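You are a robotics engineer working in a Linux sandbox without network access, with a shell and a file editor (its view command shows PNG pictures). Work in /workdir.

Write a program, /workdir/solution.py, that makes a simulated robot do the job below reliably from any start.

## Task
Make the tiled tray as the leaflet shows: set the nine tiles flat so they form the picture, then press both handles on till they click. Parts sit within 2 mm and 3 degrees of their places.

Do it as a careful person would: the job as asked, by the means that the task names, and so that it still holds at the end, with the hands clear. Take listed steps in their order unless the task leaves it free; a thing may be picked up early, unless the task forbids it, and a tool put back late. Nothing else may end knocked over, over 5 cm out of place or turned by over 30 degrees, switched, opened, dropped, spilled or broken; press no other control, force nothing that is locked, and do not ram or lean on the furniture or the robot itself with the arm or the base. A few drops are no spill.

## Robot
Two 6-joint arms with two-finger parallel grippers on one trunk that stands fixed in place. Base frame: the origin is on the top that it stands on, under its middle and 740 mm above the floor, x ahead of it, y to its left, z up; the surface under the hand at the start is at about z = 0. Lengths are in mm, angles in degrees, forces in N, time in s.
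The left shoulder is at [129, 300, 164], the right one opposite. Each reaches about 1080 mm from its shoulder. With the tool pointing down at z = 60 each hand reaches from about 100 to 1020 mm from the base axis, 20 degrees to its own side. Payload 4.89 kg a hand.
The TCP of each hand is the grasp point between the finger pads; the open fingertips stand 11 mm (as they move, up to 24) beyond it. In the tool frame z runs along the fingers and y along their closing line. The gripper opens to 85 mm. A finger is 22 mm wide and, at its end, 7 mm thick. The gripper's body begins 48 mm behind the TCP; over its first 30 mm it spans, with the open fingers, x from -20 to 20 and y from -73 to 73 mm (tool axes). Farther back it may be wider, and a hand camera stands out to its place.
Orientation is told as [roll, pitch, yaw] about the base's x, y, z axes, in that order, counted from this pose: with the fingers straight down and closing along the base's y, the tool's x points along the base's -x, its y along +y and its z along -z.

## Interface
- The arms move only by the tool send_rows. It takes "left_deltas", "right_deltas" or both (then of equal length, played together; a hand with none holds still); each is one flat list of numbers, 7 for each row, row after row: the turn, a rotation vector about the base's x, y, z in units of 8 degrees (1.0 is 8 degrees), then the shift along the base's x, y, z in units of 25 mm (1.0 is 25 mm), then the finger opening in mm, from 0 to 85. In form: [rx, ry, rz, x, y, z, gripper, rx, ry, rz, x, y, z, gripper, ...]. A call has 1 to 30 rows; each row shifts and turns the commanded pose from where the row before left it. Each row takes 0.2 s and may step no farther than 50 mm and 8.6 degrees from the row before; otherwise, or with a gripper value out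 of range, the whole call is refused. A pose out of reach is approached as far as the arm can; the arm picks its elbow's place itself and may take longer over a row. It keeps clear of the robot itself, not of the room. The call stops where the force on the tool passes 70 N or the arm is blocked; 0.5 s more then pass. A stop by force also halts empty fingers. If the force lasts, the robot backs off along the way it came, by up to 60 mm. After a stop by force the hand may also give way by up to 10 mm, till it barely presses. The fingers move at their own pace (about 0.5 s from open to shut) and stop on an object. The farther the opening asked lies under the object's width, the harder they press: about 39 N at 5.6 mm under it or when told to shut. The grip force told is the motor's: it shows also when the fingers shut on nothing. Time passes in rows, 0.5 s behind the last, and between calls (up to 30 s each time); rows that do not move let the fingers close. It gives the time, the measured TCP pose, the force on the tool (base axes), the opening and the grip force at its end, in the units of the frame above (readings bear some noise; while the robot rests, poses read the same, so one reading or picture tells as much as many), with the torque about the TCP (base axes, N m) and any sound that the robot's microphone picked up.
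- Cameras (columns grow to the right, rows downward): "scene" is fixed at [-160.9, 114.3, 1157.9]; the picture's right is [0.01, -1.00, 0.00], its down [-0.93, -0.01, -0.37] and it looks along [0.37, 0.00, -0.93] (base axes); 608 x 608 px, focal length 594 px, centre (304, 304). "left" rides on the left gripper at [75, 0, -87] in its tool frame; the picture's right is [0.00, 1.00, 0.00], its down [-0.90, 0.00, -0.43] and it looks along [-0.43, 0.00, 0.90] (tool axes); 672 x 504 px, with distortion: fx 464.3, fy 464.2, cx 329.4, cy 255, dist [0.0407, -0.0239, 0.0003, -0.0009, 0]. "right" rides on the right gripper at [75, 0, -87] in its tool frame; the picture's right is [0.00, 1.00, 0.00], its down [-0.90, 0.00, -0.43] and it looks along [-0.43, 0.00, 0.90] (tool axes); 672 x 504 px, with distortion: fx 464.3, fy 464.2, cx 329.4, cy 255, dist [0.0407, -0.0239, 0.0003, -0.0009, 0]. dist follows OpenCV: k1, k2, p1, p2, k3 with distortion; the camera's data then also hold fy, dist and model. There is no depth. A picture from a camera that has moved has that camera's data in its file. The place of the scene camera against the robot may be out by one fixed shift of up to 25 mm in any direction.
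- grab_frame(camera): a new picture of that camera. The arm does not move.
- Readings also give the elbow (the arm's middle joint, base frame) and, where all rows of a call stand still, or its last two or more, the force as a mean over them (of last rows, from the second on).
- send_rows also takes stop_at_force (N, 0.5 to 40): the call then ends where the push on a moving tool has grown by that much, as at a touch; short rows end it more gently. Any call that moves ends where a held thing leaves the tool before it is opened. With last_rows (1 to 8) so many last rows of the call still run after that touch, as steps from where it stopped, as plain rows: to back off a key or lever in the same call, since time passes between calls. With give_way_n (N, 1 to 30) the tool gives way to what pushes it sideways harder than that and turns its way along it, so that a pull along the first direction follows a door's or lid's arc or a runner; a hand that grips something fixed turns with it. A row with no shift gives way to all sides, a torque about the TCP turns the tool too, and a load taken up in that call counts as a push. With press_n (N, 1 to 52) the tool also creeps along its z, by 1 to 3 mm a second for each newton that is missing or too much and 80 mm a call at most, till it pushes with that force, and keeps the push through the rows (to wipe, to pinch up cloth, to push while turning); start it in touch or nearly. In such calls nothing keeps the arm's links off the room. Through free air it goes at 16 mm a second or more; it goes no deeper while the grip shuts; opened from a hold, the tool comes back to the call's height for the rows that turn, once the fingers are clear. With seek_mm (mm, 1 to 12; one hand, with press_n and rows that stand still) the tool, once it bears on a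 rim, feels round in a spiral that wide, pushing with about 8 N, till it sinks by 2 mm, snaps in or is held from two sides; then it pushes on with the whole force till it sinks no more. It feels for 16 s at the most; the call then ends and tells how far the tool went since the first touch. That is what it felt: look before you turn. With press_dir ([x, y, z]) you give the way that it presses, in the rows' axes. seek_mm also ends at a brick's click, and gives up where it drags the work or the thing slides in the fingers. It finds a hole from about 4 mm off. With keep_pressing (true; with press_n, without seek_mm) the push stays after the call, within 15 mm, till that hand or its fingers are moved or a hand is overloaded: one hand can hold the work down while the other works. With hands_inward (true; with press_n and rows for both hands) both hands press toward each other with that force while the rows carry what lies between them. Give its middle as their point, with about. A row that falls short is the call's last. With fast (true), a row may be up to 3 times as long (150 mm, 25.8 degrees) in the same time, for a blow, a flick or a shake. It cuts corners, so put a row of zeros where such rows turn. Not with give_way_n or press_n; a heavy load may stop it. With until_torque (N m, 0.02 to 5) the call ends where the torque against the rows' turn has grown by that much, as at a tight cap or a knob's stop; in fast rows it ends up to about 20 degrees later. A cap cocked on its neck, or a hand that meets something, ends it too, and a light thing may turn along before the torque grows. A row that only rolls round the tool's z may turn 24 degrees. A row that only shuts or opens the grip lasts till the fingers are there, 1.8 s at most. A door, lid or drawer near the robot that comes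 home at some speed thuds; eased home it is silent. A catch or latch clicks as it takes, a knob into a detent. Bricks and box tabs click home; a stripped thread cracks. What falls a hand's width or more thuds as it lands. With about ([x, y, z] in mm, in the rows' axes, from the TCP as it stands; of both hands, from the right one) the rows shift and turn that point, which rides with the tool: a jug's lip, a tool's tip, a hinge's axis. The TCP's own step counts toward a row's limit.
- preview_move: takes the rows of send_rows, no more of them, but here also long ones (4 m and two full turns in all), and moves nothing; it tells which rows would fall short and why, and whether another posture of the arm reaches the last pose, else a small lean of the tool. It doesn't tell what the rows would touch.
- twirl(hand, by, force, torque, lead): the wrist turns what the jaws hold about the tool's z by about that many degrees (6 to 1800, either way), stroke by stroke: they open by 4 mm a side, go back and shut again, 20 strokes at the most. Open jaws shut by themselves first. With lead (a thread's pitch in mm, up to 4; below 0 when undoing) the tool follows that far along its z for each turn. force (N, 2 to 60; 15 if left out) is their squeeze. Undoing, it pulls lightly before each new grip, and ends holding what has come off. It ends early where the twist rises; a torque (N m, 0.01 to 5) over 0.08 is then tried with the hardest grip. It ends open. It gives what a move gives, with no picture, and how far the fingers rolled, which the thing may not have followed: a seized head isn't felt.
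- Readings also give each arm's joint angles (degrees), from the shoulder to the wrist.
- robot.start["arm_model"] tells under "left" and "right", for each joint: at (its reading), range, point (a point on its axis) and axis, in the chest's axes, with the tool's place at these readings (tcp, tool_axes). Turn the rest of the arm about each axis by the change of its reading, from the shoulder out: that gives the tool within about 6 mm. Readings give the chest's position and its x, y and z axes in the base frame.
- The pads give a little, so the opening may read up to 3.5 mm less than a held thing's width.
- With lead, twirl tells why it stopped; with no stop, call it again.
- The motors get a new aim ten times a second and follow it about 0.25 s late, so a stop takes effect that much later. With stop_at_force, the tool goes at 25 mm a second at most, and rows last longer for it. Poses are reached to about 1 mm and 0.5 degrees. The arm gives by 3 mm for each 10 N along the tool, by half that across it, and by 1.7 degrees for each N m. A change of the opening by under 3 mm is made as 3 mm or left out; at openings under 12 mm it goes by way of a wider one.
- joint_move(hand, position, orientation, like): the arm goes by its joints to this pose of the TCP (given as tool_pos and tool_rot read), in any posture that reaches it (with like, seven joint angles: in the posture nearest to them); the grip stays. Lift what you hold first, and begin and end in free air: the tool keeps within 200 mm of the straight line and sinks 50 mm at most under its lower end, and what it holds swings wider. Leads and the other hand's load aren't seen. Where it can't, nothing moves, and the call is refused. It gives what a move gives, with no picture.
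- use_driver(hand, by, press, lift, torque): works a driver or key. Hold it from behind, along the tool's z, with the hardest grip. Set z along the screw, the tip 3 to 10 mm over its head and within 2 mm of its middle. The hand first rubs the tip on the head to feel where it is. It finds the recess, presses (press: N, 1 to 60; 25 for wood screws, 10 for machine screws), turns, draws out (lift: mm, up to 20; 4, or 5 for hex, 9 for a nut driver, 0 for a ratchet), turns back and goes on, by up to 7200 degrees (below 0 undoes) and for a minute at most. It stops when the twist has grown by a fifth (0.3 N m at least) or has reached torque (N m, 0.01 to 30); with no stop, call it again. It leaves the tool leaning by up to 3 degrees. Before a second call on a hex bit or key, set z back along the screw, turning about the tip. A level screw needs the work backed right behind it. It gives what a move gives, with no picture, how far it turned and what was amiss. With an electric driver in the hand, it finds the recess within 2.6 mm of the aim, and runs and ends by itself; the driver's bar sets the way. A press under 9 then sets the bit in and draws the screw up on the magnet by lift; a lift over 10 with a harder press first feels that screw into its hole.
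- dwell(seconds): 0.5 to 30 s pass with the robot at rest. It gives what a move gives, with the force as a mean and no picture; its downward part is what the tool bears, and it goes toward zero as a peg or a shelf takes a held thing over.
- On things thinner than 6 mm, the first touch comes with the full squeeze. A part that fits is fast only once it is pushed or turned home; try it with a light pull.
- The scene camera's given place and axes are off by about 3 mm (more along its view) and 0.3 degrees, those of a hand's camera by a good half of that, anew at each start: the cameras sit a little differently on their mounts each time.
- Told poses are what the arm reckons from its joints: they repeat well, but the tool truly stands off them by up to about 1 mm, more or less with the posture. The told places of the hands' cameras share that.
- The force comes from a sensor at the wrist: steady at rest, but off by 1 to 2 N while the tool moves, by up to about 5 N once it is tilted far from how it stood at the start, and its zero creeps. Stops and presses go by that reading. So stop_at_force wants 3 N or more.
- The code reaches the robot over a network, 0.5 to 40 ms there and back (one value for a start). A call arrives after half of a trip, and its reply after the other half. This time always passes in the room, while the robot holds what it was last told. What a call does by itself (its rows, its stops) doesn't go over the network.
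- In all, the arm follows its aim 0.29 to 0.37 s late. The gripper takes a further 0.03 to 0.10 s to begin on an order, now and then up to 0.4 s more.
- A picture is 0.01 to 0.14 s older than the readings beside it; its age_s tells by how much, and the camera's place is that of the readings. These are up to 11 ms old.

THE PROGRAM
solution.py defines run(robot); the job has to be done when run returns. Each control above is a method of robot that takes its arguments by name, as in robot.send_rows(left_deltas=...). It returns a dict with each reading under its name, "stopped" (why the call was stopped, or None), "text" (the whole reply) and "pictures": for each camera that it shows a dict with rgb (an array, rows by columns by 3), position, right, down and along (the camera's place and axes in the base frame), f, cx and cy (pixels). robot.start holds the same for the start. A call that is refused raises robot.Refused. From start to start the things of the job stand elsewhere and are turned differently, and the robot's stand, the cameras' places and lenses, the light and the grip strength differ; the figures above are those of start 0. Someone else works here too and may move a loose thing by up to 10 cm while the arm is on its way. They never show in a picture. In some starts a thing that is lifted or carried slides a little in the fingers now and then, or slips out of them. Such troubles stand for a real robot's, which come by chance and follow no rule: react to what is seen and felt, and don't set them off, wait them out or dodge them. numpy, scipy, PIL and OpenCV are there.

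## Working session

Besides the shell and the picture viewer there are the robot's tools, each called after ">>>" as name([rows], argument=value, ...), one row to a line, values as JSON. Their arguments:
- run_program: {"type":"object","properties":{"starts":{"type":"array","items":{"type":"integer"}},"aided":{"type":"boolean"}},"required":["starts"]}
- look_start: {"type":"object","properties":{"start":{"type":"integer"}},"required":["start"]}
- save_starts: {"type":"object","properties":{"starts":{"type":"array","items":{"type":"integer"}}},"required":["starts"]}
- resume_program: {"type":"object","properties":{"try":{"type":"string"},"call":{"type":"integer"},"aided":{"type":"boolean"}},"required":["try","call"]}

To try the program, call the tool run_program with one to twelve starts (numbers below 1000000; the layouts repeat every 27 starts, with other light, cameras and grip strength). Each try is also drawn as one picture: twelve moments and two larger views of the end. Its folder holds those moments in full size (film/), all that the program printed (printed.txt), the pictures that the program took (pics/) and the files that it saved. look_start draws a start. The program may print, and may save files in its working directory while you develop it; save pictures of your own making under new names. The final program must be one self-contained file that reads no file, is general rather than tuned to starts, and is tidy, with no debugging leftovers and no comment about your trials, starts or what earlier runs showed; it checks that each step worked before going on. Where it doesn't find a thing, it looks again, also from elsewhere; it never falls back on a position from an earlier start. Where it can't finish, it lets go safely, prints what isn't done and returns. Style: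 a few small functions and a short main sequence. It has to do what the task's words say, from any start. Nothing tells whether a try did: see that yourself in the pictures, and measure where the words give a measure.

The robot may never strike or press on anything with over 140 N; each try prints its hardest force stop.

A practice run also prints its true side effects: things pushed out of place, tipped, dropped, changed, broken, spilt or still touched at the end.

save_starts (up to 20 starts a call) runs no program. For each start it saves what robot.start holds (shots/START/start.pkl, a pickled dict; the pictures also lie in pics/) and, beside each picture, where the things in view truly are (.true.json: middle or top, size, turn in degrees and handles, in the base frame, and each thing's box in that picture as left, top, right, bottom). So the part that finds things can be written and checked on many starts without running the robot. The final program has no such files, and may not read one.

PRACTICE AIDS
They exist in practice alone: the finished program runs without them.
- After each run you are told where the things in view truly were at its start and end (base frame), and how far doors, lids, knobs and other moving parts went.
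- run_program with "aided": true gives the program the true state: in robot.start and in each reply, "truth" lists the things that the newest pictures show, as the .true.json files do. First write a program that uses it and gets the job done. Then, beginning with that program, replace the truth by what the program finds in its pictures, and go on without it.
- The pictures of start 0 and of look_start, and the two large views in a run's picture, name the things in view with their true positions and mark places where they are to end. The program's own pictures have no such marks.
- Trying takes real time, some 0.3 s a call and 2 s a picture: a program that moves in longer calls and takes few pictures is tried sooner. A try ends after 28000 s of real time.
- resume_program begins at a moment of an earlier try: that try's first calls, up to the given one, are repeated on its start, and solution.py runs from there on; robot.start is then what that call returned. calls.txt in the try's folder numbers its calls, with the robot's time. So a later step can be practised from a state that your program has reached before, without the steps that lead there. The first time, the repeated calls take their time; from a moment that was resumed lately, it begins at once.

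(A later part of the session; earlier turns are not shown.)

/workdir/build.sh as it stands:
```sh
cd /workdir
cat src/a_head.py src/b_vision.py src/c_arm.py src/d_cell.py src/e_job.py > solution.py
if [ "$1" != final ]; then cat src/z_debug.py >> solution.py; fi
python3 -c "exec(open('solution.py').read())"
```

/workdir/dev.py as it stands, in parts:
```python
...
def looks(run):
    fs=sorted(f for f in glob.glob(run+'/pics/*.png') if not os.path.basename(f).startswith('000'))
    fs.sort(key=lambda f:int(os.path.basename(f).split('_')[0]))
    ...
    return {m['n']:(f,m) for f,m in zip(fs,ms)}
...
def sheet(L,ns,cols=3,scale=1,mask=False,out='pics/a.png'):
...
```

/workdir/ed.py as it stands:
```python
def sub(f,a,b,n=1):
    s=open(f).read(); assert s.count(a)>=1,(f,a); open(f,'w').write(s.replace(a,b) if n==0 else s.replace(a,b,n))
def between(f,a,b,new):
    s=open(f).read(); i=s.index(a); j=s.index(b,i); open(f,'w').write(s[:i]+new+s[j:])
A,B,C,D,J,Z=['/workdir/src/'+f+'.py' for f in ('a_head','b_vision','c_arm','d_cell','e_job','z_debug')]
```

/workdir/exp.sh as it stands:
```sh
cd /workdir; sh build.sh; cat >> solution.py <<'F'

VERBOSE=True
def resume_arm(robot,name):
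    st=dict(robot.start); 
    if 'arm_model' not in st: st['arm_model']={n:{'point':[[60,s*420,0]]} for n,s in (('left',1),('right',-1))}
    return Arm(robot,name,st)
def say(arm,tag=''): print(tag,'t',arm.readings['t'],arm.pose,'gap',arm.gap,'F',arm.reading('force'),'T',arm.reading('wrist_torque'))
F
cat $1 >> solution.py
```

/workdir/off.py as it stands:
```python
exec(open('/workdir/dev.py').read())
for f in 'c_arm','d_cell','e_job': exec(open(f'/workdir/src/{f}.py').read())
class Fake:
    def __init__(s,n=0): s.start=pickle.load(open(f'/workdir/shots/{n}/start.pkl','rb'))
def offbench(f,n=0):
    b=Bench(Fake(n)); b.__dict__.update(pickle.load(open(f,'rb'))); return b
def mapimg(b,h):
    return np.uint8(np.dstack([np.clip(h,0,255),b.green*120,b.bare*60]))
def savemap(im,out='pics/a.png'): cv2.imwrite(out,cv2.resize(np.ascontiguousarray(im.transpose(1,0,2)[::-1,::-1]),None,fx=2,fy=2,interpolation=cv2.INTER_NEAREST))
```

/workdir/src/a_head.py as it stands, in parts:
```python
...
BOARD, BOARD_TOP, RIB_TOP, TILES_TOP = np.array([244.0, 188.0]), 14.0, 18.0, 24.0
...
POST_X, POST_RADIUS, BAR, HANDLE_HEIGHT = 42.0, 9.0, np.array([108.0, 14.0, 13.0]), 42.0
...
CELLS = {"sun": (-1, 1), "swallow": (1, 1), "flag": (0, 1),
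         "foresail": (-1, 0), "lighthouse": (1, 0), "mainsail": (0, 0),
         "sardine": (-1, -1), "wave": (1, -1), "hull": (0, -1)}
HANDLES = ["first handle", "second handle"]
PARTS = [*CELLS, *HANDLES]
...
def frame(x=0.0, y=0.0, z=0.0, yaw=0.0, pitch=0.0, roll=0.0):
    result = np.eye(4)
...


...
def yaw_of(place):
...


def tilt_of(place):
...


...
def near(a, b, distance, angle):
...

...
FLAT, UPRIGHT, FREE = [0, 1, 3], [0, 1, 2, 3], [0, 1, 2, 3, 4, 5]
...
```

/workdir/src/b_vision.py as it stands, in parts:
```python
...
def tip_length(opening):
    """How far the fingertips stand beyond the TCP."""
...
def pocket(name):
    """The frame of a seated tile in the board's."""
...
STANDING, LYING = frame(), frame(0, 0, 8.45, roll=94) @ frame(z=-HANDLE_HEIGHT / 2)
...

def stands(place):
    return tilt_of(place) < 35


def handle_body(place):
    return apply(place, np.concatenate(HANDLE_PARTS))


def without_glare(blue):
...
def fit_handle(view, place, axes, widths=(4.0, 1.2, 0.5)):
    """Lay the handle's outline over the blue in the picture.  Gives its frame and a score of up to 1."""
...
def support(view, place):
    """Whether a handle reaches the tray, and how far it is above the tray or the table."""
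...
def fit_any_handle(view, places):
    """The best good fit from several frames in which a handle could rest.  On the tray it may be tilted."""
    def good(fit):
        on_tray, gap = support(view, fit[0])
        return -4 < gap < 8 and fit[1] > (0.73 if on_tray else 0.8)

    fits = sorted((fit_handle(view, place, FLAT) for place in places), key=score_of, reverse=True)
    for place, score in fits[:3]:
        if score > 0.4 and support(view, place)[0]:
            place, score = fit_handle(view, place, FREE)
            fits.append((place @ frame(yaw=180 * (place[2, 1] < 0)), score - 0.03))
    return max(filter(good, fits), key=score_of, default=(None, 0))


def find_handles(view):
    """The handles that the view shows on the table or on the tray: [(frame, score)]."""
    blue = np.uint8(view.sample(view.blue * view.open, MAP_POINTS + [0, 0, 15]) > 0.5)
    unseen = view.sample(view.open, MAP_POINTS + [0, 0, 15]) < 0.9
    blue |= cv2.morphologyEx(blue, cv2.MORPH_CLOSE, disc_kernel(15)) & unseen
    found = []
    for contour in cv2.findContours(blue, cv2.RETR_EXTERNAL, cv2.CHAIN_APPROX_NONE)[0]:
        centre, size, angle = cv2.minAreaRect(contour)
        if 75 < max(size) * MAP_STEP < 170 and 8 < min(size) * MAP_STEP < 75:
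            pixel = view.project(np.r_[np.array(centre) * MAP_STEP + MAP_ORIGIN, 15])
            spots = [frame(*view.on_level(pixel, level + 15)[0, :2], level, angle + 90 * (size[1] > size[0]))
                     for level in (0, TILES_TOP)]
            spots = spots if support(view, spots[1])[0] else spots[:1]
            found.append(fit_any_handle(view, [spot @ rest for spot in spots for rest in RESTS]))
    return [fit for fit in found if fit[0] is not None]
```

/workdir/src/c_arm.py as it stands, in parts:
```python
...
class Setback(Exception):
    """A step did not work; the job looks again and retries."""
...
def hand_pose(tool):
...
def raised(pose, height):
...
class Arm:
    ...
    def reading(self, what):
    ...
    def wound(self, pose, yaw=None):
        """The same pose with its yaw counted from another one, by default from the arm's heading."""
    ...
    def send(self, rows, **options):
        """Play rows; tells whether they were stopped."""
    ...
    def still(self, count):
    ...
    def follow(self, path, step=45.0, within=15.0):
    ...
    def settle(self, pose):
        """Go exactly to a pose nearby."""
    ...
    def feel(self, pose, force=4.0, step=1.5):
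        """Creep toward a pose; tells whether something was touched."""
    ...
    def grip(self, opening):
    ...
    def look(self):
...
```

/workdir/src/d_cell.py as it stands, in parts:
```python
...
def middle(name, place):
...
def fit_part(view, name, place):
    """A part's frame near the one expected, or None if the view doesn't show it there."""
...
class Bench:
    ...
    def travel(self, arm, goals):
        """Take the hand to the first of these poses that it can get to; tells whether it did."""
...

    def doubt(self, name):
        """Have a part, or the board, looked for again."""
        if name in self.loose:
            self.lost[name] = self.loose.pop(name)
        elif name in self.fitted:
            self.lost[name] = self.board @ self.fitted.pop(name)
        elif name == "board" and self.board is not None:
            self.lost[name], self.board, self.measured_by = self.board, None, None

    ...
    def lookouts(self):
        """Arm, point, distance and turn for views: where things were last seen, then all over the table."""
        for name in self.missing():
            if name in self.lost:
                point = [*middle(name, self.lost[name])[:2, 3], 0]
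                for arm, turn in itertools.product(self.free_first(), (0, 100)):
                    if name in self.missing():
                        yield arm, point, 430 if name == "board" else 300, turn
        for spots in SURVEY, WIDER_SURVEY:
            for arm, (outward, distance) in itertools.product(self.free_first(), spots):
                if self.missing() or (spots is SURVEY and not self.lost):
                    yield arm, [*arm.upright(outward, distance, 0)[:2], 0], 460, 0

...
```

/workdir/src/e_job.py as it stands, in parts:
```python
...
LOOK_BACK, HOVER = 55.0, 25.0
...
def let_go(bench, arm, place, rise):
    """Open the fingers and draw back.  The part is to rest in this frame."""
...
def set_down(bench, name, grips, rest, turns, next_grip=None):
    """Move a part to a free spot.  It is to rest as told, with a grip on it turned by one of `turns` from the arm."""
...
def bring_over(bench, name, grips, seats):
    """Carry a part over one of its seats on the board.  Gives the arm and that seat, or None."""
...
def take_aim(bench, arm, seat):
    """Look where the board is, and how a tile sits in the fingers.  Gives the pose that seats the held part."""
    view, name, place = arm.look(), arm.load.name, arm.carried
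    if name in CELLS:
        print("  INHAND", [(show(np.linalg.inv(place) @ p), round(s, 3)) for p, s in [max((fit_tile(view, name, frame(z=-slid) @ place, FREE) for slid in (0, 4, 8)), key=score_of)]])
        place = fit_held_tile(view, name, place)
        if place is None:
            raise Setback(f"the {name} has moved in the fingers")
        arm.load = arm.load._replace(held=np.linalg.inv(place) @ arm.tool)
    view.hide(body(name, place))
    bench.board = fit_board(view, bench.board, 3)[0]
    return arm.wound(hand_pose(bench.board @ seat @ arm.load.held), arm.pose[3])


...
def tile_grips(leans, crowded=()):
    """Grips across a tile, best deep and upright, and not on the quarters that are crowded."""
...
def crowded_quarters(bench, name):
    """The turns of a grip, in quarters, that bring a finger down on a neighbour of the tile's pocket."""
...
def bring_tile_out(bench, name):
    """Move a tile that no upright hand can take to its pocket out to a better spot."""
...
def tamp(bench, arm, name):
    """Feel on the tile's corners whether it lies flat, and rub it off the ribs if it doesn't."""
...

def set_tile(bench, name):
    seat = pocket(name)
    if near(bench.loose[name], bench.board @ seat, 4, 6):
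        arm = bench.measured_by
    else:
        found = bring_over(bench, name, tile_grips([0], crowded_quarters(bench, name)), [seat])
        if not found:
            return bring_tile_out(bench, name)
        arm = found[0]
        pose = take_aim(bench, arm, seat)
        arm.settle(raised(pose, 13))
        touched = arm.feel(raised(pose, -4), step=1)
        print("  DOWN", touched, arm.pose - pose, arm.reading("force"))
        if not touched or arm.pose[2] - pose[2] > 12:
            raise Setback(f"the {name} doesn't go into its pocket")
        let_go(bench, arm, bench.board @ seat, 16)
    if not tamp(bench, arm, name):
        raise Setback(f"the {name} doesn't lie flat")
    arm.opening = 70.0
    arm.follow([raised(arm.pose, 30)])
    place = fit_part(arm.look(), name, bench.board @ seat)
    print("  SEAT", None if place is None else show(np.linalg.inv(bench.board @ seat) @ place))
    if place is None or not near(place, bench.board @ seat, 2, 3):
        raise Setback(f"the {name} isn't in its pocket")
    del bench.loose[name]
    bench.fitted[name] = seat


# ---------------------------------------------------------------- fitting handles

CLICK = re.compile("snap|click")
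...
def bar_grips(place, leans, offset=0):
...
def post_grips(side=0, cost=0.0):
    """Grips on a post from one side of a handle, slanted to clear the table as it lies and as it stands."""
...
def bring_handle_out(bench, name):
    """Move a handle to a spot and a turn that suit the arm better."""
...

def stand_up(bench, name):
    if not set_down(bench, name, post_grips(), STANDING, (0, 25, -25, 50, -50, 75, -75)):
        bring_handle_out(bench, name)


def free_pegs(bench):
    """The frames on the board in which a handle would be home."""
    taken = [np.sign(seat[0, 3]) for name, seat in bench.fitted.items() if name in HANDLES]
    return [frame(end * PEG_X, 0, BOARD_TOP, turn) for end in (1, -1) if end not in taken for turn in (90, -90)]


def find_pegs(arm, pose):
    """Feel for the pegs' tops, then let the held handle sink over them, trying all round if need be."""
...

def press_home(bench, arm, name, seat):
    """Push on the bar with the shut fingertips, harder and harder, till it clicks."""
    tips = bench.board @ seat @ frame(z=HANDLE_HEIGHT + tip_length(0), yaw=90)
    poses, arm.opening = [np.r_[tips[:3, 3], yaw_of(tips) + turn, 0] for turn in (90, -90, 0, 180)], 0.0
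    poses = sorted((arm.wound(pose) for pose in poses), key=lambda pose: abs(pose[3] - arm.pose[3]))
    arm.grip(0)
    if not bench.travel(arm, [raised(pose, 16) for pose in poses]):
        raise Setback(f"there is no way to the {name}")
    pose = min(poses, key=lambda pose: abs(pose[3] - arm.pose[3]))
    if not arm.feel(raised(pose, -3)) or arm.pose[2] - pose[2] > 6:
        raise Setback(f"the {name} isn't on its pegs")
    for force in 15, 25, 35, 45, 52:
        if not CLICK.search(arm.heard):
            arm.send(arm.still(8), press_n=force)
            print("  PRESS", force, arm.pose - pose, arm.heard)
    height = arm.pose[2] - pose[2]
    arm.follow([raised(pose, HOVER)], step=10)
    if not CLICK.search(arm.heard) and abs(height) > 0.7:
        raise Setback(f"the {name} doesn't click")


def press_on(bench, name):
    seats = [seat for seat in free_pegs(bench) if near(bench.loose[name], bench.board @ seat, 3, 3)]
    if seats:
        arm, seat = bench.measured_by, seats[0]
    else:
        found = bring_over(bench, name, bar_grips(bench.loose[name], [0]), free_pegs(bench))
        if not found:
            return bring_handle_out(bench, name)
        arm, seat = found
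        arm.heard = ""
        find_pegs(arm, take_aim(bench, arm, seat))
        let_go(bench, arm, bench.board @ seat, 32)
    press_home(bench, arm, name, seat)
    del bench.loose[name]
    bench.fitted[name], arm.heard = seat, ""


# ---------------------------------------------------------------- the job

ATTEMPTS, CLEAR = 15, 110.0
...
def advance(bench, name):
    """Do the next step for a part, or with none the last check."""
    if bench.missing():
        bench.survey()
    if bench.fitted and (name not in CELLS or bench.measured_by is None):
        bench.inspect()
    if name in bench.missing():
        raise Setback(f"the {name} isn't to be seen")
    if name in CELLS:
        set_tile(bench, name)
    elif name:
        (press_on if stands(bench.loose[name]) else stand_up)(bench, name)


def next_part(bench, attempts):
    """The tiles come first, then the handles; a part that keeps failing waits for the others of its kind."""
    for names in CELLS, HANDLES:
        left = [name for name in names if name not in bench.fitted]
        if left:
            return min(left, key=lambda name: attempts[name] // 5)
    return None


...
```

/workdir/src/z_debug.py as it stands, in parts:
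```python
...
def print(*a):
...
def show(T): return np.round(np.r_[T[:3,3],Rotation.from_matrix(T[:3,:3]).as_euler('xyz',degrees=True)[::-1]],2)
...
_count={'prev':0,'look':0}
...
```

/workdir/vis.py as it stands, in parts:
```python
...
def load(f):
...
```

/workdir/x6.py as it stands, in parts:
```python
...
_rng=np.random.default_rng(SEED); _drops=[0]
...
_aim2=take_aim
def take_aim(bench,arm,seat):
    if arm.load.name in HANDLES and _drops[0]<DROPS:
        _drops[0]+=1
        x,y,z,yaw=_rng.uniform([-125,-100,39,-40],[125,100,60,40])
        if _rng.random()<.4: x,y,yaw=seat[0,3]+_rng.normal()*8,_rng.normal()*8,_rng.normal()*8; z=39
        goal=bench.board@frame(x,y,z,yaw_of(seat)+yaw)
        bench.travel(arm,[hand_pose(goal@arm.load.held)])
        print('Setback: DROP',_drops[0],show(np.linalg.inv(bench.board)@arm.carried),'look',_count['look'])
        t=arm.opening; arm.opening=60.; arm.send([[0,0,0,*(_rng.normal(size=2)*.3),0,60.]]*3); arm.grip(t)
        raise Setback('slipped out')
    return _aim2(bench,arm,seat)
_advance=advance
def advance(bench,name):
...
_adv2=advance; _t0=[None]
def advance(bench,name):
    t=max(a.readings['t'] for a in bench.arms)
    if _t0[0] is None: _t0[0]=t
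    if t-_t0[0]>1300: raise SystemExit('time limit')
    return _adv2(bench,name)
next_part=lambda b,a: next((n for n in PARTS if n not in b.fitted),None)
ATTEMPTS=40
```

```bash
cd /workdir; grep -vE "fit (sun|swa|flag|fore|light|main|sard|wave|hull)|board by|^survey|SHARE" runs/034_start108/log.txt | sed -n 20,160p | grep -vE "^   (sun|swa|flag|fore|light|main|sard|wave|hull|second|first)" | cut -c1-170
```

```text
    fit first handle look 16 [ 2.85 -0.01 -0.14 -0.02  0.3  -0.  ] 0.96
  picked first handle gap 17.9 dz [0.   0.11 0.2 ]
plan first handle: left pick [ 130.   -120.     45.46  -53.37    0.  ] put [229.61 -21.28  59.46  89.1    0.  ] previews 24 looks 18 t 638.8 cpu 48
    fit first handle look 19 [-0.1   0.25  0.   -0.08  0.    0.  ] 0.98
  picked first handle gap 14.1 dz [-0.08  0.   -0.56]
Setback: DROP 1 [-59.92 -39.91  56.5   57.2   -0.2   -0.2 ] look 20
Setback: slipped out
    handles look 21 [(array([392.03,  16.25,  21.67,  55.02,   0.25,   5.69]), 0.9)]
plan first handle: left pick [ 395.     14.36   66.95 -124.98    0.  ] put [230.74 -21.11  59.41  89.09   0.25] previews 31 looks 22 t 670.4 cpu 50
    fit first handle look 23 [-1.5  -0.04 -0.    0.43  0.04 -0.  ] 0.89
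  picked first handle gap 14.1 dz [-0.41 -0.01 -0.06]
Setback: DROP 2 [99.81 -6.32 39.08 94.01  0.05  5.69] look 24
Setback: slipped out
    handles look 25 [(array([231.43, -13.94,  33.91,  88.15,   0.  ,  94.  ]), 0.91)]
plan first handle: left pick [251.51 -56.61  52.6  178.15 -24.  ] put [150.94 161.61  20.1   -1.09  70.  ] previews 38 looks 26 t 707.1 cpu 56
    fit first handle look 27 [ 0.29 -0.03 -0.39  0.06 -0.79 -0.  ] 0.87
  picked first handle gap 16.6 dz [0.   1.23 0.48]
plan first handle: left pick [130.   120.    45.46 -91.09   0.  ] put [229.61 -21.04  59.46 -90.91   0.  ] previews 43 looks 29 t 740.4 cpu 57
    fit first handle look 30 None 0.05
Setback: the first handle isn't where it was
    handles look 31 [(array([115.02, 121.98,   9.91, -78.66,   0.  ,  94.  ]), 0.93)]
plan first handle: left pick [ 85.72 158.94  28.6   11.34 -24.  ] put [131.39 166.56  20.1   23.91  70.  ] previews 48 looks 32 t 753.6 cpu 62
    fit first handle look 33 [ 0.06 -0.05 -0.77  0.02 -0.22 -0.  ] 0.97
  picked first handle gap 17.9 dz [ 0.   -0.39  0.17]
plan first handle: left pick [130.   120.    45.46 -66.09   0.  ] put [229.74 -21.36  59.46 -90.94   0.  ] previews 53 looks 35 t 784.4 cpu 63
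    fit first handle look 36 [0.05 0.32 0.   0.32 0.   0.  ] 0.97
  picked first handle gap 14.1 dz [-0.03  0.    0.54]
Setback: DROP 3 [ 45.76 -22.32  42.6   77.54  -0.1    0.2 ] look 37
Setback: slipped out
    handles look 38 [(array([292.52,  -1.71,  24.  ,  76.14,   0.  ,   0.  ]), 0.9)]
plan first handle: left pick [ 292.52   -1.71   69.46 -103.86    0.  ] put [229.5  -21.3   59.46  89.04   0.  ] previews 60 looks 39 t 812.4 cpu 66
    fit first handle look 40 [-1.09  0.24  0.    0.1   0.    0.  ] 0.89
  picked first handle gap 14.1 dz [0.26 0.   0.14]
Setback: DROP 4 [94.31  6.63 38.5  90.86  0.    0.1 ] look 41
Setback: slipped out
    handles look 42 [(array([243.38, -32.89,  61.36, -91.16,  10.35, 173.45]), 0.88)]
plan first handle: none previews 65 looks 43 t 847.8 cpu 69
plan first handle: left pick [235.34 -72.44  57.05  -1.16 -15.  ] put [415.72 181.31  17.56  72.4   64.62] previews 67 looks 43 t 847.8 cpu 85
    fit first handle look 44 None 0.40
Setback: the first handle isn't where it was
    handles look 45 [(array([241.78, -24.29,  63.47,  90.  ,  13.32, 178.88]), 0.88)]
plan first handle: none previews 70 looks 46 t 874.4 cpu 88
plan first handle: left pick [248.17  14.51  57.07 180.   -15.  ] put [233.46 136.48  16.52  55.52  70.02] previews 72 looks 46 t 874.4 cpu 96
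    fit first handle look 47 [ 12.54   9.43  10.33 155.02  12.13 -56.34] 0.83
Setback: the first handle isn't where it was
    handles look 48 [(array([241.93, -26.55,  64.83,  89.92,   8.95, 179.38]), 0.88)]
plan first handle: none previews 75 looks 49 t 897.8 cpu 100
plan first handle: left pick [254.08  13.52  61.69 179.92 -30.  ] put [144.95  76.21  22.23  -2.18  55.43] previews 77 looks 49 t 897.8 cpu 106
    fit first handle look 50 None 0.41
Setback: the first handle isn't where it was
    handles look 51 [(array([242.06, -32.32,  63.92, -90.22,  11.5 , 179.77]), 0.88)]
plan first handle: none previews 80 looks 52 t 922.1 cpu 109
plan first handle: left pick [229.88 -71.63  59.01  -0.22 -30.  ] put [145.05  76.74  22.14   0.37  55.85] previews 82 looks 52 t 922.1 cpu 145
    fit first handle look 53 None 0.43
Setback: the first handle isn't where it was
    handles look 54 [(array([241.7 , -24.12,  62.88,  89.99,  13.16, 179.78]), 0.88)]
plan first handle: none previews 85 looks 55 t 966.1 cpu 149
plan first handle: left pick [247.95  14.73  56.58 179.99 -15.  ] put [445.48 183.28  16.34  76.68  70.89] previews 87 looks 55 t 966.1 cpu 165
    fit first handle look 56 [ 12.28   9.83  10.1  155.2   12.8  -55.87] 0.83
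Setback: the first handle isn't where it was
    handles look 57 [(array([242.24, -26.07,  63.78,  89.97,   9.13, 179.95]), 0.88)]
plan first handle: none previews 90 looks 58 t 1000.7 cpu 168
plan first handle: left pick [254.23 -68.97  79.85 179.97 -30.  ] put [167.23 158.46  22.53  -1.98  56.  ] previews 92 looks 58 t 1000.7 cpu 177
    fit first handle look 59 None 0.43
Setback: the first handle isn't where it was
    handles look 62 [(array([242.97, -33.98,  61.39,  89.74, -10.  , 179.77]), 0.88)]
calibrated right [ 0.68  0.92 -2.93 -0.07  0.23  0.1 ] board [336.66 -23.86   0.   178.92   0.     0.  ]
plan first handle: none previews 104 looks 69 t 1074.9 cpu 183
plan first handle: right pick [249.04 -73.81  57.26 179.74 -15.  ] put [ 89.2   98.26  16.35 138.39  70.84] previews 106 looks 69 t 1074.9 cpu 204
    fit first handle look 70 [ -11.24    7.48    9.71 -155.04  -15.32  -56.41] 0.83
Setback: the first handle isn't where it was
    handles look 72 [(array([241.95, -31.84,  64.47, -90.26,   8.92, 179.61]), 0.87)]
plan first handle: none previews 110 looks 73 t 1121.8 cpu 209
plan first handle: right pick [229.7  -71.88  61.35  -0.26 -30.  ] put [131.32 166.28  22.18 157.26  55.66] previews 112 looks 73 t 1121.8 cpu 246
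    fit first handle look 74 None 0.42
Setback: the first handle isn't where it was
    handles look 75 [(array([242.03, -33.46,  62.99,  89.69, -12.31, 179.91]), 0.88)]
plan first handle: none previews 115 looks 76 t 1161.9 cpu 249
plan first handle: none previews 115 looks 76 t 1161.9 cpu 327
Setback: no arm can take the first handle
    handles look 82 [(array([312.52, 322.04,   9.91,  23.75,   0.  ,  94.  ]), 0.87)]
    handles look 83 [(array([311.21, 323.11,   9.91,  24.12,   0.  ,  94.  ]), 0.94), (array([268.09, -30.  ,  33.91, -89.29,   0.  ,  94.  ]), 0.75)]
plan first handle: none previews 124 looks 84 t 1244.8 cpu 336
plan first handle: left pick [232.68 -30.44  52.39 -89.29  -0.  ] put [ 115.81  122.78   28.39 -101.09   -0.  ] previews 126 looks 84 t 1244.8 cpu 338
    fit first handle look 85 [ 5.63 12.24 -9.82  4.12 -0.64 11.85] 0.84
  picked first handle gap 14.1 dz [ 0.74  0.44 -0.03]
plan first handle: left pick [121.42  78.88  28.6  -11.09 -24.  ] put [231.46 128.76  20.1   37.25  70.  ] previews 131 looks 87 t 1268.1 cpu 341
    fit first handle look 88 None 0.46
Setback: the first handle isn't where it was
    handles look 89 [(array([118.03, 127.51,   0.  ,  77.55,   0.  ,   0.  ]), 0.97)]
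plan first handle: left pick [ 118.03  127.51   45.46 -102.45    0.  ] put [229.   -21.47  59.46  89.12   0.  ] previews 136 looks 90 t 1287.9 cpu 344
    fit first handle look 91 [-0.11  0.3   0.   -0.03  0.    0.  ] 0.97
  picked first handle gap 14.1 dz [ 0.2   0.   -0.86]
Setback: DROP 5 [ 36.26 -19.15  50.3   97.38   0.1    0.2 ] look 92
Setback: slipped out
    handles look 93 [(array([300.23,  -3.06,  24.  ,  97.17,   0.  ,   0.  ]), 0.91)]
plan first handle: left pick [300.23  -3.06  69.46 -82.83   0.  ] put [229.36 -21.41  59.46  89.08   0.  ] previews 143 looks 94 t 1322.8 cpu 346
    fit first handle look 95 [-0.13  0.15  0.   -0.03  0.    0.  ] 0.90
  picked first handle gap 14.1 dz [0.02 0.   0.44]
Setback: DROP 6 [105.2   11.07  39.4   75.02  -0.2   -0.1 ] look 96
Setback: slipped out
    handles look 97 [(array([ 231.18,  -35.72,   62.58, -106.57,    6.08,  174.89]), 0.88)]
plan first handle: none previews 148 looks 98 t 1356.1 cpu 350
plan first handle: left pick [212.82 -72.84  61.25 -16.57 -15.  ] put [416.66 181.19  17.31  68.22  65.94] previews 150 looks 98 t 1356.1 cpu 358
    fit first handle look 99 None 0.45
Setback: the first handle isn't where it was
    handles look 100 [(array([230.24, -32.85,  11.05,  73.97,   1.11,   0.72]), 0.92)]
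```

```bash
cd /workdir && grep -vE "fit (sun|swa|flag|fore|light|main|sard|wave|hull)|board by|^survey" runs/034_start108/log.txt | grep -vE "^   (sun|swa|flag|fore|light|main|sard|wave|hull|second|first)" | sed -n '/DROP 7/,$p' | cut -c1-190; cat > t22.py <<'E'
exec(open('/workdir/off.py').read())
L=looks('runs/034_start108')
sheet(L,[42,44,47,104,106,111,113,114,116],cols=3,scale=.8)
E
python3 t22.py
```

```text
Setback: DROP 7 [-11.37  79.28  56.75  80.88  -0.09   0.62] look 103
Setback: slipped out
    handles look 104 [(array([ 347.58, -102.75,   66.  ,   83.04,    0.  ,  180.  ]), 0.78)]
plan first handle: none previews 160 looks 105 t 1409.8 cpu 364
plan first handle: left pick [ 348.66 -145.19   69.03  173.04  -15.  ] put [ 134.25 -107.96   16.32 -145.67   71.  ] previews 162 looks 105 t 1409.8 cpu 374
    fit first handle look 106 [  4.52  20.87   2.06 168.73   1.73 -47.77] 0.82
Setback: the first handle isn't where it was
    handles look 107 [(array([349.28, -94.81,  14.79,  78.62, -18.16,   5.29]), 0.88)]
plan first handle: left pick [ 350.31 -106.25   58.34 -101.38   -0.  ] put [229.75 -24.78  58.92  89.15 -18.16] previews 167 looks 108 t 1435.6 cpu 377
    fit first handle look 109 [-0.44  0.39  0.11  0.24  0.02  0.08] 0.90
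  SHARE [np.float32(0.95), np.float32(0.96), np.float32(0.97)]
  picked first handle gap 14.1 dz [-0.08  0.02  0.2 ]
Setback: DROP 8 [-27.51 -58.96  42.8   64.66  -0.26   5.58] look 110
Setback: slipped out
    handles look 111 [(array([ 355.44,   52.92,   28.48, -129.29,  -21.54,   90.7 ]), 0.88)]
plan first handle: left pick [319.57  41.22  62.41 -39.29 -20.7 ] put [386.04 172.96  20.1   55.69  70.  ] previews 174 looks 112 t 1469.3 cpu 381
    fit first handle look 113 [-1.54 -5.44  0.6  -2.35  0.14 -4.93] 0.95
  SHARE [np.float32(0.56), np.float32(0.62), np.float32(0.67)]
Setback: the first handle has turned in the fingers
   !! t 1483.3 left [313.7   44.8  111.2  -39.34 -15.8 ] gap 9.0 ['stopped in row 4 (left hand): the held thing left the tool; the commanded pose is now the measured one']
Setback: the left arm fell short: stopped in row 4 (left hand): the held thing left the tool; the commanded pose is now the measured one
    handles look 115 [(array([312.54, 323.4 ,   9.91,  23.98,   0.  ,  94.  ]), 0.95), (array([ 326.9 ,   59.46,   36.18, -162.15,   -8.32,  121.87]), 0.89)]
plan first handle: right pick [358.87  98.86  36.53 -72.15 -51.87] put [ 122.45 -182.43   20.1    79.33   70.  ] previews 182 looks 116 t 1504.9 cpu 387
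    fit first handle look 117 [ 1.49 -0.4  -0.23  0.93 -1.49 -0.27] 0.95
  BLOCKED [355.9  108.    46.3  -73.96 -51.8 ] [358.76  97.01  36.53 -73.93 -51.87] [2.1 0.8 6.1] [ 0.13  0.31 -0.22] stopped in row 3 (right hand): the force on the tool changed by as much 
Setback: the fingers didn't come down beside the first handle
    handles look 118 [(array([ 325.87,   59.12,   37.46, -162.97,   -9.15,  121.6 ]), 0.92)]
plan first handle: right pick [279.12  73.74  50.67 -72.97 -51.6 ] put [ 198.13 -236.75   20.1    29.33   70.  ] previews 187 looks 119 t 1533.7 cpu 392
    fit first handle look 120 [-0.3  -3.26 -0.77 -3.3   0.18  0.58] 0.96
  SHARE [np.float32(0.59), np.float32(0.66), np.float32(0.69)]
Setback: the first handle has turned in the fingers
    handles look 122 [(array([ 319.24,   66.87,   35.33, -173.06,   -0.48,  135.08]), 0.92)]
plan first handle: none previews 191 looks 123 t 1568.9 cpu 396
plan first handle: right pick [359.36  84.41  40.64  96.94  15.  ] put [297.3  192.75  22.44 -87.01 -26.08] previews 193 looks 123 t 1568.9 cpu 398
    fit first handle look 124 [ 0.53  0.15  0.16 -0.04  0.04  0.  ] 0.97
  SHARE [np.float32(0.96), np.float32(0.87), np.float32(0.78)]
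  picked first handle gap 17.6 dz [ 0.    0.13 -0.1 ]
plan first handle: right pick [298.1  177.07  28.6   93.3  -24.  ] put [ 88.78  98.32  20.1  143.36  70.  ] previews 198 looks 126 t 1599.6 cpu 401
    fit first handle look 127 [ 0.62 -0.17 -2.43  0.05 -0.75 -0.  ] 0.97
  SHARE [np.float32(0.95), np.float32(0.83), np.float32(0.7)]
  picked first handle gap 17.9 dz [ 0.   -0.66  0.61]
plan first handle: right pick [130.   120.    45.46  53.36   0.  ] put [229.68 -21.83  59.46 -91.03   0.  ] previews 203 looks 129 t 1627.5 cpu 402
    fit first handle look 130 [0.5  0.73 0.   0.29 0.   0.  ] 0.98
  SHARE [np.float32(0.97), np.float32(0.99), np.float32(0.98)]
  picked first handle gap 14.1 dz [-0.35 -0.    0.54]
  aim board [ 0.7   0.1  -0.16] held [  -0.35    0.     46.   -180.      0.   -180.  ]
  TOP [ 0.61  2.87  9.9  -0.21  0.3 ]
  DOWN [ 0.51 -0.23  1.4  -0.21 -0.2 ]
  PRESS 15 [1.12 0.71 1.4  0.39 0.2 ] 
   !! t 1667.6 right [229.7 -21.   80.3 -90.9   0.1] gap 0.0 ['heard: snap']
  PRESS 25 [0.72 0.61 0.5  0.29 0.1 ] snap
plan second handle: right pick [282.88 286.73  28.6  113.98 -24.  ] put [ 88.78  98.32  20.1  143.36  70.  ] previews 209 looks 133 t 1673.8 cpu 406
    fit second handle look 134 [ 0.73  0.04  0.51  0.02 -0.24 -0.  ] 0.96
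  SHARE [np.float32(0.94), np.float32(0.81), np.float32(0.69)]
  picked second handle gap 17.9 dz [ 0.   -0.38  0.37]
plan second handle: right pick [130.   120.    45.46  53.36   0.  ] put [443.74 -25.48  59.46 -91.05   0.  ] previews 214 looks 136 t 1703.0 cpu 407
    fit second handle look 137 [-1.84  0.7   0.    0.87  0.    0.  ] 0.98
  SHARE [np.float32(0.98), np.float32(0.99), np.float32(0.99)]
  picked second handle gap 14.1 dz [-0.07 -0.   -0.06]
  aim board [0.79 0.26 0.05] held [  -0.07    0.     45.4  -180.      0.   -180.  ]
  TOP [0.65 3.86 9.9  0.   0.  ]
  DOWN [-0.75 -0.34  9.2  -0.1   0.1 ]
  PEG 7 [0. 0. 0. 0. 0.] [-0.45 -1.14  1.2   0.2   0.1 ]
  PRESS 15 [ 1.16 -0.17  1.7  -0.4   0.  ] 
   !! t 1745.6 right [443.9 -26.1  80.5 -91.4   0. ] gap 0.0 ['heard: snap']
  PRESS 25 [ 0.96 -0.47  0.7  -0.4   0.  ] snap
The tray is made.
```

View /workdir/pics/a.png

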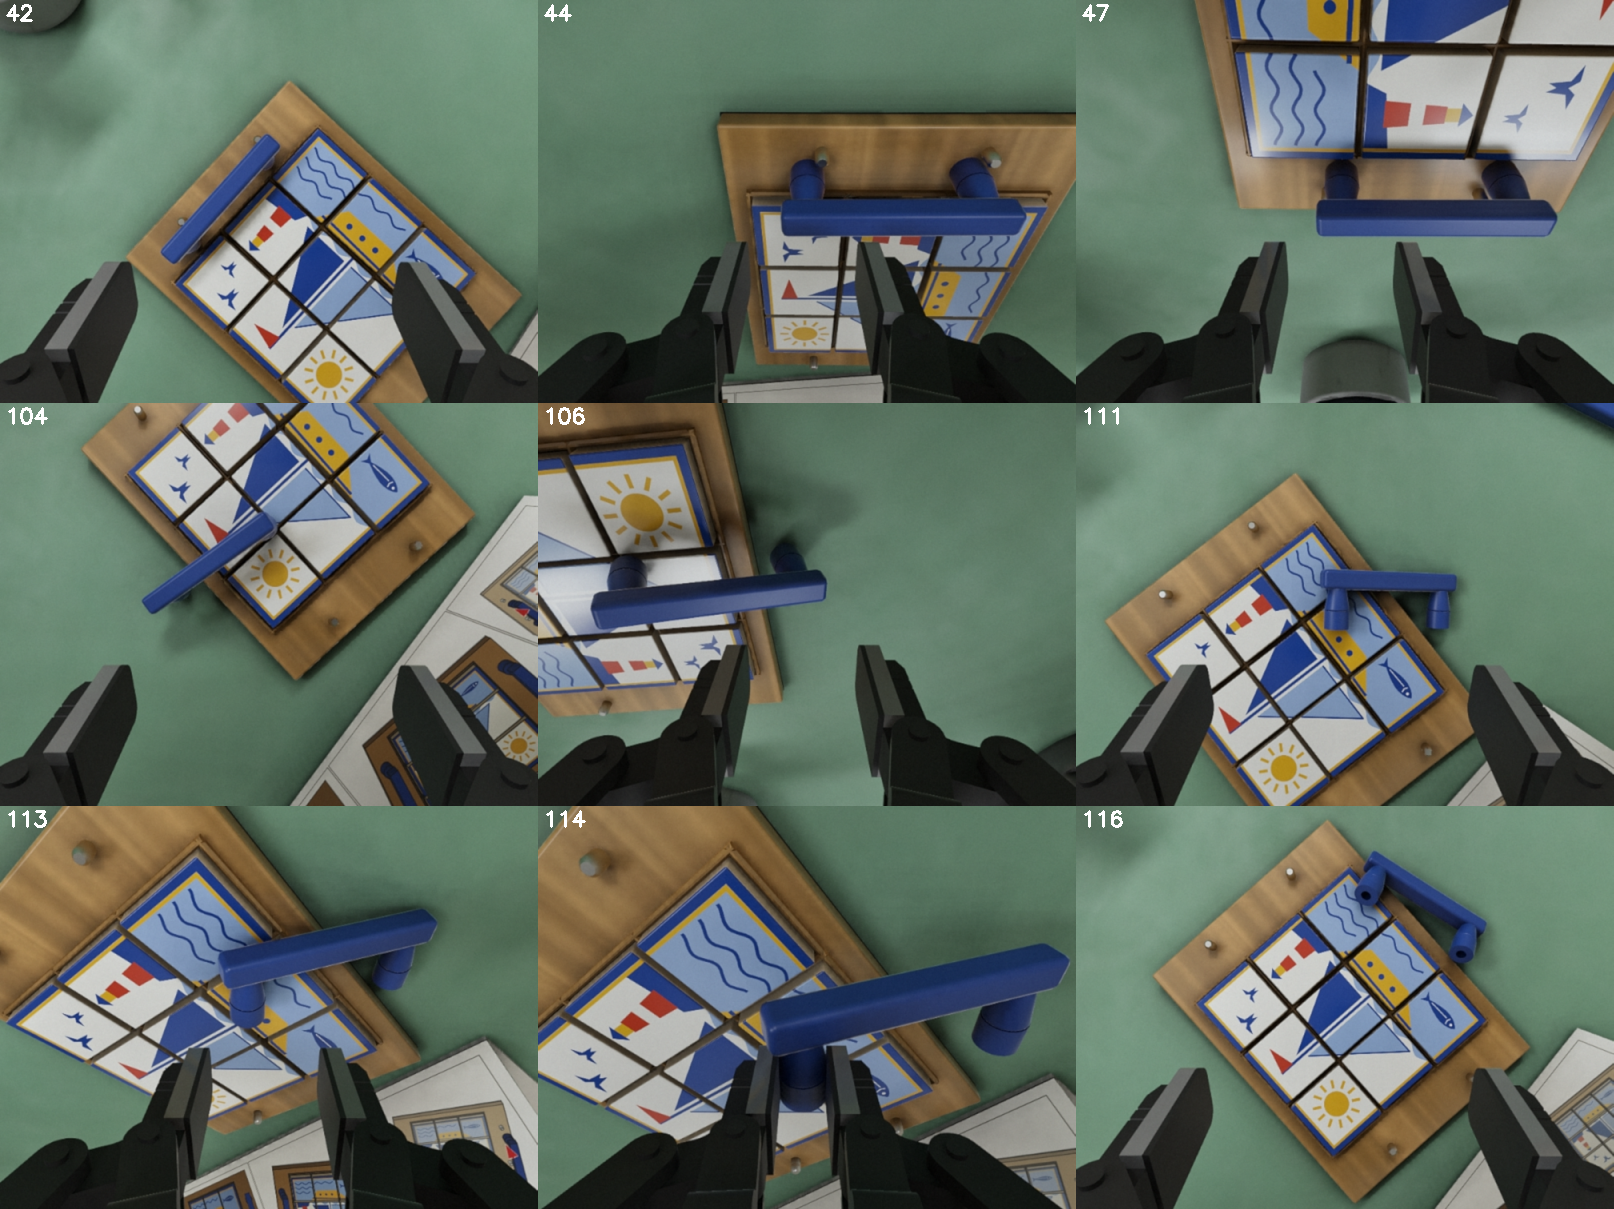

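```bash
cd /workdir && cat > /tmp/e.py <<'E'
exec(open('/workdir/ed.py').read())
sub(B,"""def stands(place):
    return tilt_of(place) < 35
""",'''def stands(place):
    return tilt_of(place) < 35


def on_table(place):
    """Whether a handle stands or lies flat on the table."""
    return any((abs(place[2] - rest[2]) < [0.1, 0.1, 0.1, 4]).all() for rest in (STANDING, LYING))
''')
sub(B,"for level in (0, TILES_TOP)]","for level in (0, BOARD_TOP, TILES_TOP)]")
sub(B,"support(view, spots[1])[0]","support(view, spots[-1])[0]")
between(B,"    fits = sorted((fit_handle(view, place, FLAT)","def find_handles(",'''    def likelihood(fit):
        return fit[1] - 0.05 * (tilt_of(fit[0]) > 150)

    fits = sorted((fit_handle(view, place, FLAT) for place in places), key=likelihood, reverse=True)
    for place, score in fits[:4]:
        if score > 0.4 and support(view, place)[0]:
            place, score = fit_handle(view, place, FREE)
            fits.append((place @ frame(yaw=180 * (place[2, 1] < 0)), score - 0.03))
    return max(filter(good, fits), key=likelihood, default=(None, 0))


''')
sub(D,"""                point = [*middle(name, self.lost[name])[:2, 3], 0]
""","""                aside = frame(yaw=137 * len(self.tried[name]))[:2, 0] * (0 if name == "board" else 60)
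                point = [*middle(name, self.lost[name])[:2, 3] + aside, 0]
""")
sub(D,"views: where things were last seen, then all over the table.","views: near where things were last seen, then all over the table.")
between(J,"def set_tile(","# ---------------------------------------------------------------- fitting handles",'''def lay_in(bench, name, seat):
    """Carry a tile to its pocket and let it in.  Gives the arm that did it, or None if none can."""
    found = bring_over(bench, name, tile_grips([0], crowded_quarters(bench, name)), [seat])
    if not found:
        return None
    arm = found[0]
    pose = take_aim(bench, arm, seat)
    arm.settle(raised(pose, 13))
    touched = arm.feel(raised(pose, -4), step=1)
    print("  DOWN", touched, arm.pose - pose, arm.reading("force"))
    if not touched or arm.pose[2] - pose[2] > 12:
        raise Setback(f"the {name} doesn't go into its pocket")
    let_go(bench, arm, bench.board @ seat, 16)
    if not tamp(bench, arm, name):
        raise Setback(f"the {name} doesn't lie flat")
    return arm


def set_tile(bench, name):
    """Take a tile one step on: out to a better spot, or into its pocket."""
    seat, arm = pocket(name), bench.measured_by
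    if not (arm and near(bench.loose[name], bench.board @ seat, 4, 6) and tamp(bench, arm, name)):
        arm = lay_in(bench, name, seat)
    if arm is None:
        return bring_tile_out(bench, name)
    arm.opening = 70.0
    arm.follow([raised(arm.pose, 30)])
    place = fit_part(arm.look(), name, bench.board @ seat)
    print("  SEAT", None if place is None else show(np.linalg.inv(bench.board @ seat) @ place))
    if place is None or not near(place, bench.board @ seat, 2, 3):
        raise Setback(f"the {name} isn't in its pocket")
    bench.fit(name, seat)


''')
sub(D,"""    def doubt(self, name):""",'''    def fit(self, name, seat):
        del self.loose[name]
        self.fitted[name] = seat

    def doubt(self, name):''')
between(J,"def stand_up(","def free_pegs(",'''def stand_up(bench, name):
    """Turn a lying handle onto its feet; tells whether an arm could."""
    return set_down(bench, name, post_grips(), STANDING, (0, 25, -25, 50, -50, 75, -75))


''')
between(J,"def press_home(","# ---------------------------------------------------------------- the job",'''def press_home(bench, arm, name, seat):
    """Push on the bar with the shut fingertips till it clicks; tells whether the handle was on its pegs."""
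    tips = bench.board @ seat @ frame(z=HANDLE_HEIGHT + tip_length(0), yaw=90)
    poses = [arm.wound(np.r_[tips[:3, 3], yaw_of(tips) + turn, 0]) for turn in (90, -90, 0, 180)]
    poses.sort(key=lambda pose: abs(pose[3] - arm.pose[3]))
    arm.grip(0)
    if not bench.travel(arm, [raised(pose, 16) for pose in poses]):
        raise Setback(f"there is no way to the {name}")
    pose = min(poses, key=lambda pose: abs(pose[3] - arm.pose[3]))
    on_pegs = arm.feel(raised(pose, -3)) and arm.pose[2] - pose[2] < 6
    for force in 15, 25, 35, 45, 52:
        if on_pegs and not CLICK.search(arm.heard):
            arm.send(arm.still(8), press_n=force)
            print("  PRESS", force, arm.pose - pose, arm.heard)
    home, arm.heard = CLICK.search(arm.heard) or abs(arm.pose[2] - pose[2]) < 0.7, ""
    arm.follow([raised(pose, HOVER)], step=10)
    if on_pegs and not home:
        raise Setback(f"the {name} doesn't click")
    if on_pegs:
        bench.fit(name, seat)
    return on_pegs


def press_on(bench, name):
    """Carry a standing handle onto free pegs and press it home; tells whether an arm could."""
    found = bring_over(bench, name, bar_grips(bench.loose[name], [0]), free_pegs(bench))
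    if not found:
        return False
    arm, seat = found
    arm.heard = ""
    find_pegs(arm, take_aim(bench, arm, seat))
    let_go(bench, arm, bench.board @ seat, 32)
    if not press_home(bench, arm, name, seat):
        raise Setback(f"the {name} isn't on its pegs")
    return True


def set_handle(bench, name):
    """Take a handle one step on: out to a better spot, onto its feet, or onto its pegs."""
    place = bench.loose[name]
    for seat in free_pegs(bench):
        if stands(place) and near(place, bench.board @ seat, 4, 4) and press_home(bench, bench.measured_by, name, seat):
            return
    if not (on_table(place) and (press_on if stands(place) else stand_up)(bench, name)):
        bring_handle_out(bench, name)


''')
between(J,"    if name in CELLS:\n        set_tile","def next_part",'''    if name:
        (set_tile if name in CELLS else set_handle)(bench, name)


''')
E
python3 /tmp/e.py; sh build.sh; sed -n '/^def advance/,/^def next_part/p' src/e_job.py
```

```text
def advance(bench, name):
    """Do the next step for a part, or with none the last check."""
    if bench.missing():
        bench.survey()
    if bench.fitted and (name not in CELLS or bench.measured_by is None):
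        bench.inspect()
    if name in bench.missing():
        raise Setback(f"the {name} isn't to be seen")
    if name:
        (set_tile if name in CELLS else set_handle)(bench, name)


def next_part(bench, attempts):
```

```bash
cd /workdir && grep -E "^plan" runs/030_start108/log.txt | cut -c1-160 | head -12; python3 - <<'E'
s=open('/workdir/x6.py').read()
a=s.index("def take_aim"); b=s.index("_advance=advance")
s=s[:a]+'''def take_aim(bench,arm,seat):
    if arm.load.name in CELLS and _drops[0]<DROPS and _rng.random()<.75:
        _drops[0]+=1
        x,y,z,yaw=_rng.uniform([-100,-90,42,-45],[100,90,52,45])
        if _rng.random()<.5: x,y,yaw=seat[0,3]+_rng.normal()*12,seat[1,3]+_rng.normal()*12,_rng.normal()*8; z=49
        goal=bench.board@frame(x,y,z,yaw_of(seat)+yaw)
        bench.travel(arm,[hand_pose(goal@arm.load.held)])
        print('Setback: DROP',_drops[0],arm.load.name,show(np.linalg.inv(bench.board)@arm.carried)[:4],'look',_count['look'])
        t=arm.opening; arm.opening=70.; arm.send([[0,0,0,0,0,0,70.]]*3); arm.grip(t)
        raise Setback('slipped out')
    return _aim2(bench,arm,seat)
'''+s[b:]
s=s.replace("next_part=lambda b,a: next((n for n in PARTS if n not in b.fitted),None)","")
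s=s.replace("    return _adv2(bench,name)","    if name in HANDLES: raise SystemExit('tiles done')\n    return _adv2(bench,name)")
open('/workdir/x7.py','w').write(s)
E
grep -nE " (2[5-9][0-9])\.[0-9]" runs/030_start108/calls.txt | grep -B1 preview | head -20
```

```text
plan sun: left pick [ 261.36 -338.07   21.5   -30.74    0.  ] put [391.5 -81.5  35.5 -90.    0. ] previews 12 looks 8 t 90.3 cpu 50
plan swallow: left pick [313.87 134.93  21.5  -14.39   0.  ] put [280.99 -76.81  35.5   89.07   0.  ] previews 24 looks 18 t 151.6 cpu 54
plan flag: left pick [441.9  245.94  21.5   43.05   0.  ] put [335.35 -77.69  35.5  179.08   0.  ] previews 29 looks 21 t 185.0 cpu 55
plan foresail: left pick [ 124.1  -110.8    21.5   -60.72    0.  ] put [390.72 -24.02  35.5   89.08   0.  ] previews 34 looks 24 t 220.4 cpu 57
plan lighthouse: left pick [158.06  70.29  21.5   14.68   0.  ] put [282.05 -21.93  35.5  -90.87   0.  ] previews 39 looks 27 t 253.4 cpu 60
plan mainsail: right pick [148.02 168.85  21.5   92.48   0.  ] put [336.52 -22.72  35.5  -90.87   0.  ] previews 45 looks 30 t 295.0 cpu 62
plan sardine: right pick [ 278.25 -190.16   21.5     5.32    0.  ] put [392.95  28.5   35.5   88.64   0.  ] previews 57 looks 40 t 360.5 cpu 65
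plan wave: right pick [266.62 439.94  21.5  161.36   0.  ] put [283.19  32.46  35.5   -1.27   0.  ] previews 92 looks 43 t 390.5 cpu 68
plan hull: none previews 95 looks 46 t 433.3 cpu 69
plan hull: right pick [ 273.73 -478.98   24.21    4.2    30.  ] put [ 320.24 -238.2    24.21    9.95   30.  ] previews 97 looks 46 t 433.3 cpu 70
plan hull: right pick [ 310.   -240.     21.5     9.95    0.  ] put [337.67  30.3   35.5  -91.29   0.  ] previews 101 looks 47 t 455.6 cpu 71
plan first handle: left pick [ 173.16 -286.84   28.6   178.9   -24.  ] put [  88.78  -98.31   20.1  -143.37   70.  ] previews 108 looks 51 t 501.6 cpu 77
147:147 253.4 s grab_frame
148:148 253.8 s preview_move
149:149 253.8 s preview_move
150:150 253.8 s preview_move
--
157:157 264.6 s send_rows
158:158 264.6 s preview_move
--
164:164 276.7 s send_rows
165:165 276.7 s preview_move
--
170:170 284.0 s grab_frame
171:171 284.4 s preview_move
--
173:173 295.0 s send_rows
174:174 295.2 s preview_move
175:175 295.2 s preview_move
176:176 295.2 s preview_move
```

```bash
cd /workdir && (echo "SEED=3; DROPS=10"; cat x7.py) > /tmp/x.py; sh exp.sh /tmp/x.py
```

```text
(no output)
```

>>> resume_program(try="030_start108", call=147)

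```text
start 108: the program crashed; ended at 1576 s after 975 calls; force stops 0; side effects: none; picture: runs/035_start108/film.png
truly, at the start (base frame, mm): oak board middle [337.0, -23.0, 12.0], turned 179.0 degrees; sun tile middle [260.0, -336.0, 5.0], turned -121.0 degrees; flag tile middle [441.0, 246.0, 5.0], turned 43.0 degrees; swallow tile middle [313.0, 134.0, 5.0], turned 76.0 degrees; foresail tile middle [122.0, -108.0, 5.0], turned 29.0 degrees; mainsail tile middle [147.0, 169.0, 5.0], turned 3.0 degrees; lighthouse tile middle [157.0, 70.0, 5.0], turned -75.0 degrees; sardine tile middle [277.0, -188.0, 5.0], turned 95.0 degrees; hull tile middle [264.0, -478.0, 5.0], turned -86.0 degrees; tray handle middle [322.0, 303.0, 8.0], turned -66.0 degrees; tray handle middle [172.0, -326.0, 8.0], turned -1.0 degrees; grout box middle [692.0, 457.0, 85.0], turned -86.0 degrees; leaflet middle [605.0, -83.0, 133.0], turned -81.0 degrees
truly, at the end (base frame, mm): oak board middle [334.0, -23.0, 12.0], turned 180.0 degrees; sun tile middle [388.0, -77.0, 19.0], turned 180.0 degrees; flag tile middle [334.0, -77.0, 19.0], turned 180.0 degrees; swallow tile middle [279.0, -77.0, 19.0], turned 179.0 degrees; foresail tile middle [387.0, -24.0, 19.0], turned 180.0 degrees; mainsail tile middle [129.0, 120.0, 5.0], turned -22.0 degrees; lighthouse tile middle [332.0, -23.0, 21.0], turned -178.0 degrees; sardine tile middle [389.0, 31.0, 19.0], turned 180.0 degrees; wave tile middle [280.0, 32.0, 19.0], turned 179.0 degrees; tray handle middle [322.0, 303.0, 8.0], turned -66.0 degrees
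Setback: DROP 1 lighthouse [30.08 -3.12 48.5  -6.7 ] look 16
Setback: slipped out
Setback: the left arm fell short: stopped in row 4 (left hand): the held thing left the tool; the c
Setback: the fingers didn't close on the lighthouse
Setback: no arm can take the lighthouse
Setback: no arm can take the lighthouse
Setback: there is no way to the wave
Setback: DROP 3 wave [ 29.76  35.3   45.2  -45.07] look 47
Setback: slipped out
Setback: DROP 4 wave [-36.89  70.37  47.62  -2.17] look 50
Setback: slipped out
Setback: DROP 5 wave [ 54.33 -55.1   48.63  -0.12] look 53
Setback: slipped out
Setback: DROP 6 hull [-19.93 -51.5   49.2    5.78] look 58
Setback: slipped out
Setback: the fingers didn't close on the hull
Setback: the fingers didn't close on the hull
Setback: the fingers didn't close on the hull
Setback: no arm can take the lighthouse
Setback: no arm can take the lighthouse
Setback: no arm can take the lighthouse
Setback: no arm can take the lighthouse
Setback: no arm can take the lighthouse
Setback: no arm can take the lighthouse
Setback: no arm can take the lighthouse
Setback: no arm can take the lighthouse
Setback: no arm can take the lighthouse
Setback: no arm can take the lighthouse
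Setback: no arm can take the lighthouse
Setback: no arm can take the lighthouse
Setback: no arm can take the lighthouse
Setback: no arm can take the lighthouse
Setback: no arm can take the lighthouse
Setback: no arm can take the lighthouse
Setback: no arm can take the lighthouse
Setback: no arm can take the lighthouse
Setback: no arm can take the lighthouse
Setback: no arm can take the lighthouse
Setback: the fingers didn't close on the lighthouse
Setback: no arm can take the lighthouse
Setback: no arm can take the lighthouse
Setback: no arm can take the lighthouse
Setback: no arm can take the lighthouse
time limit
```

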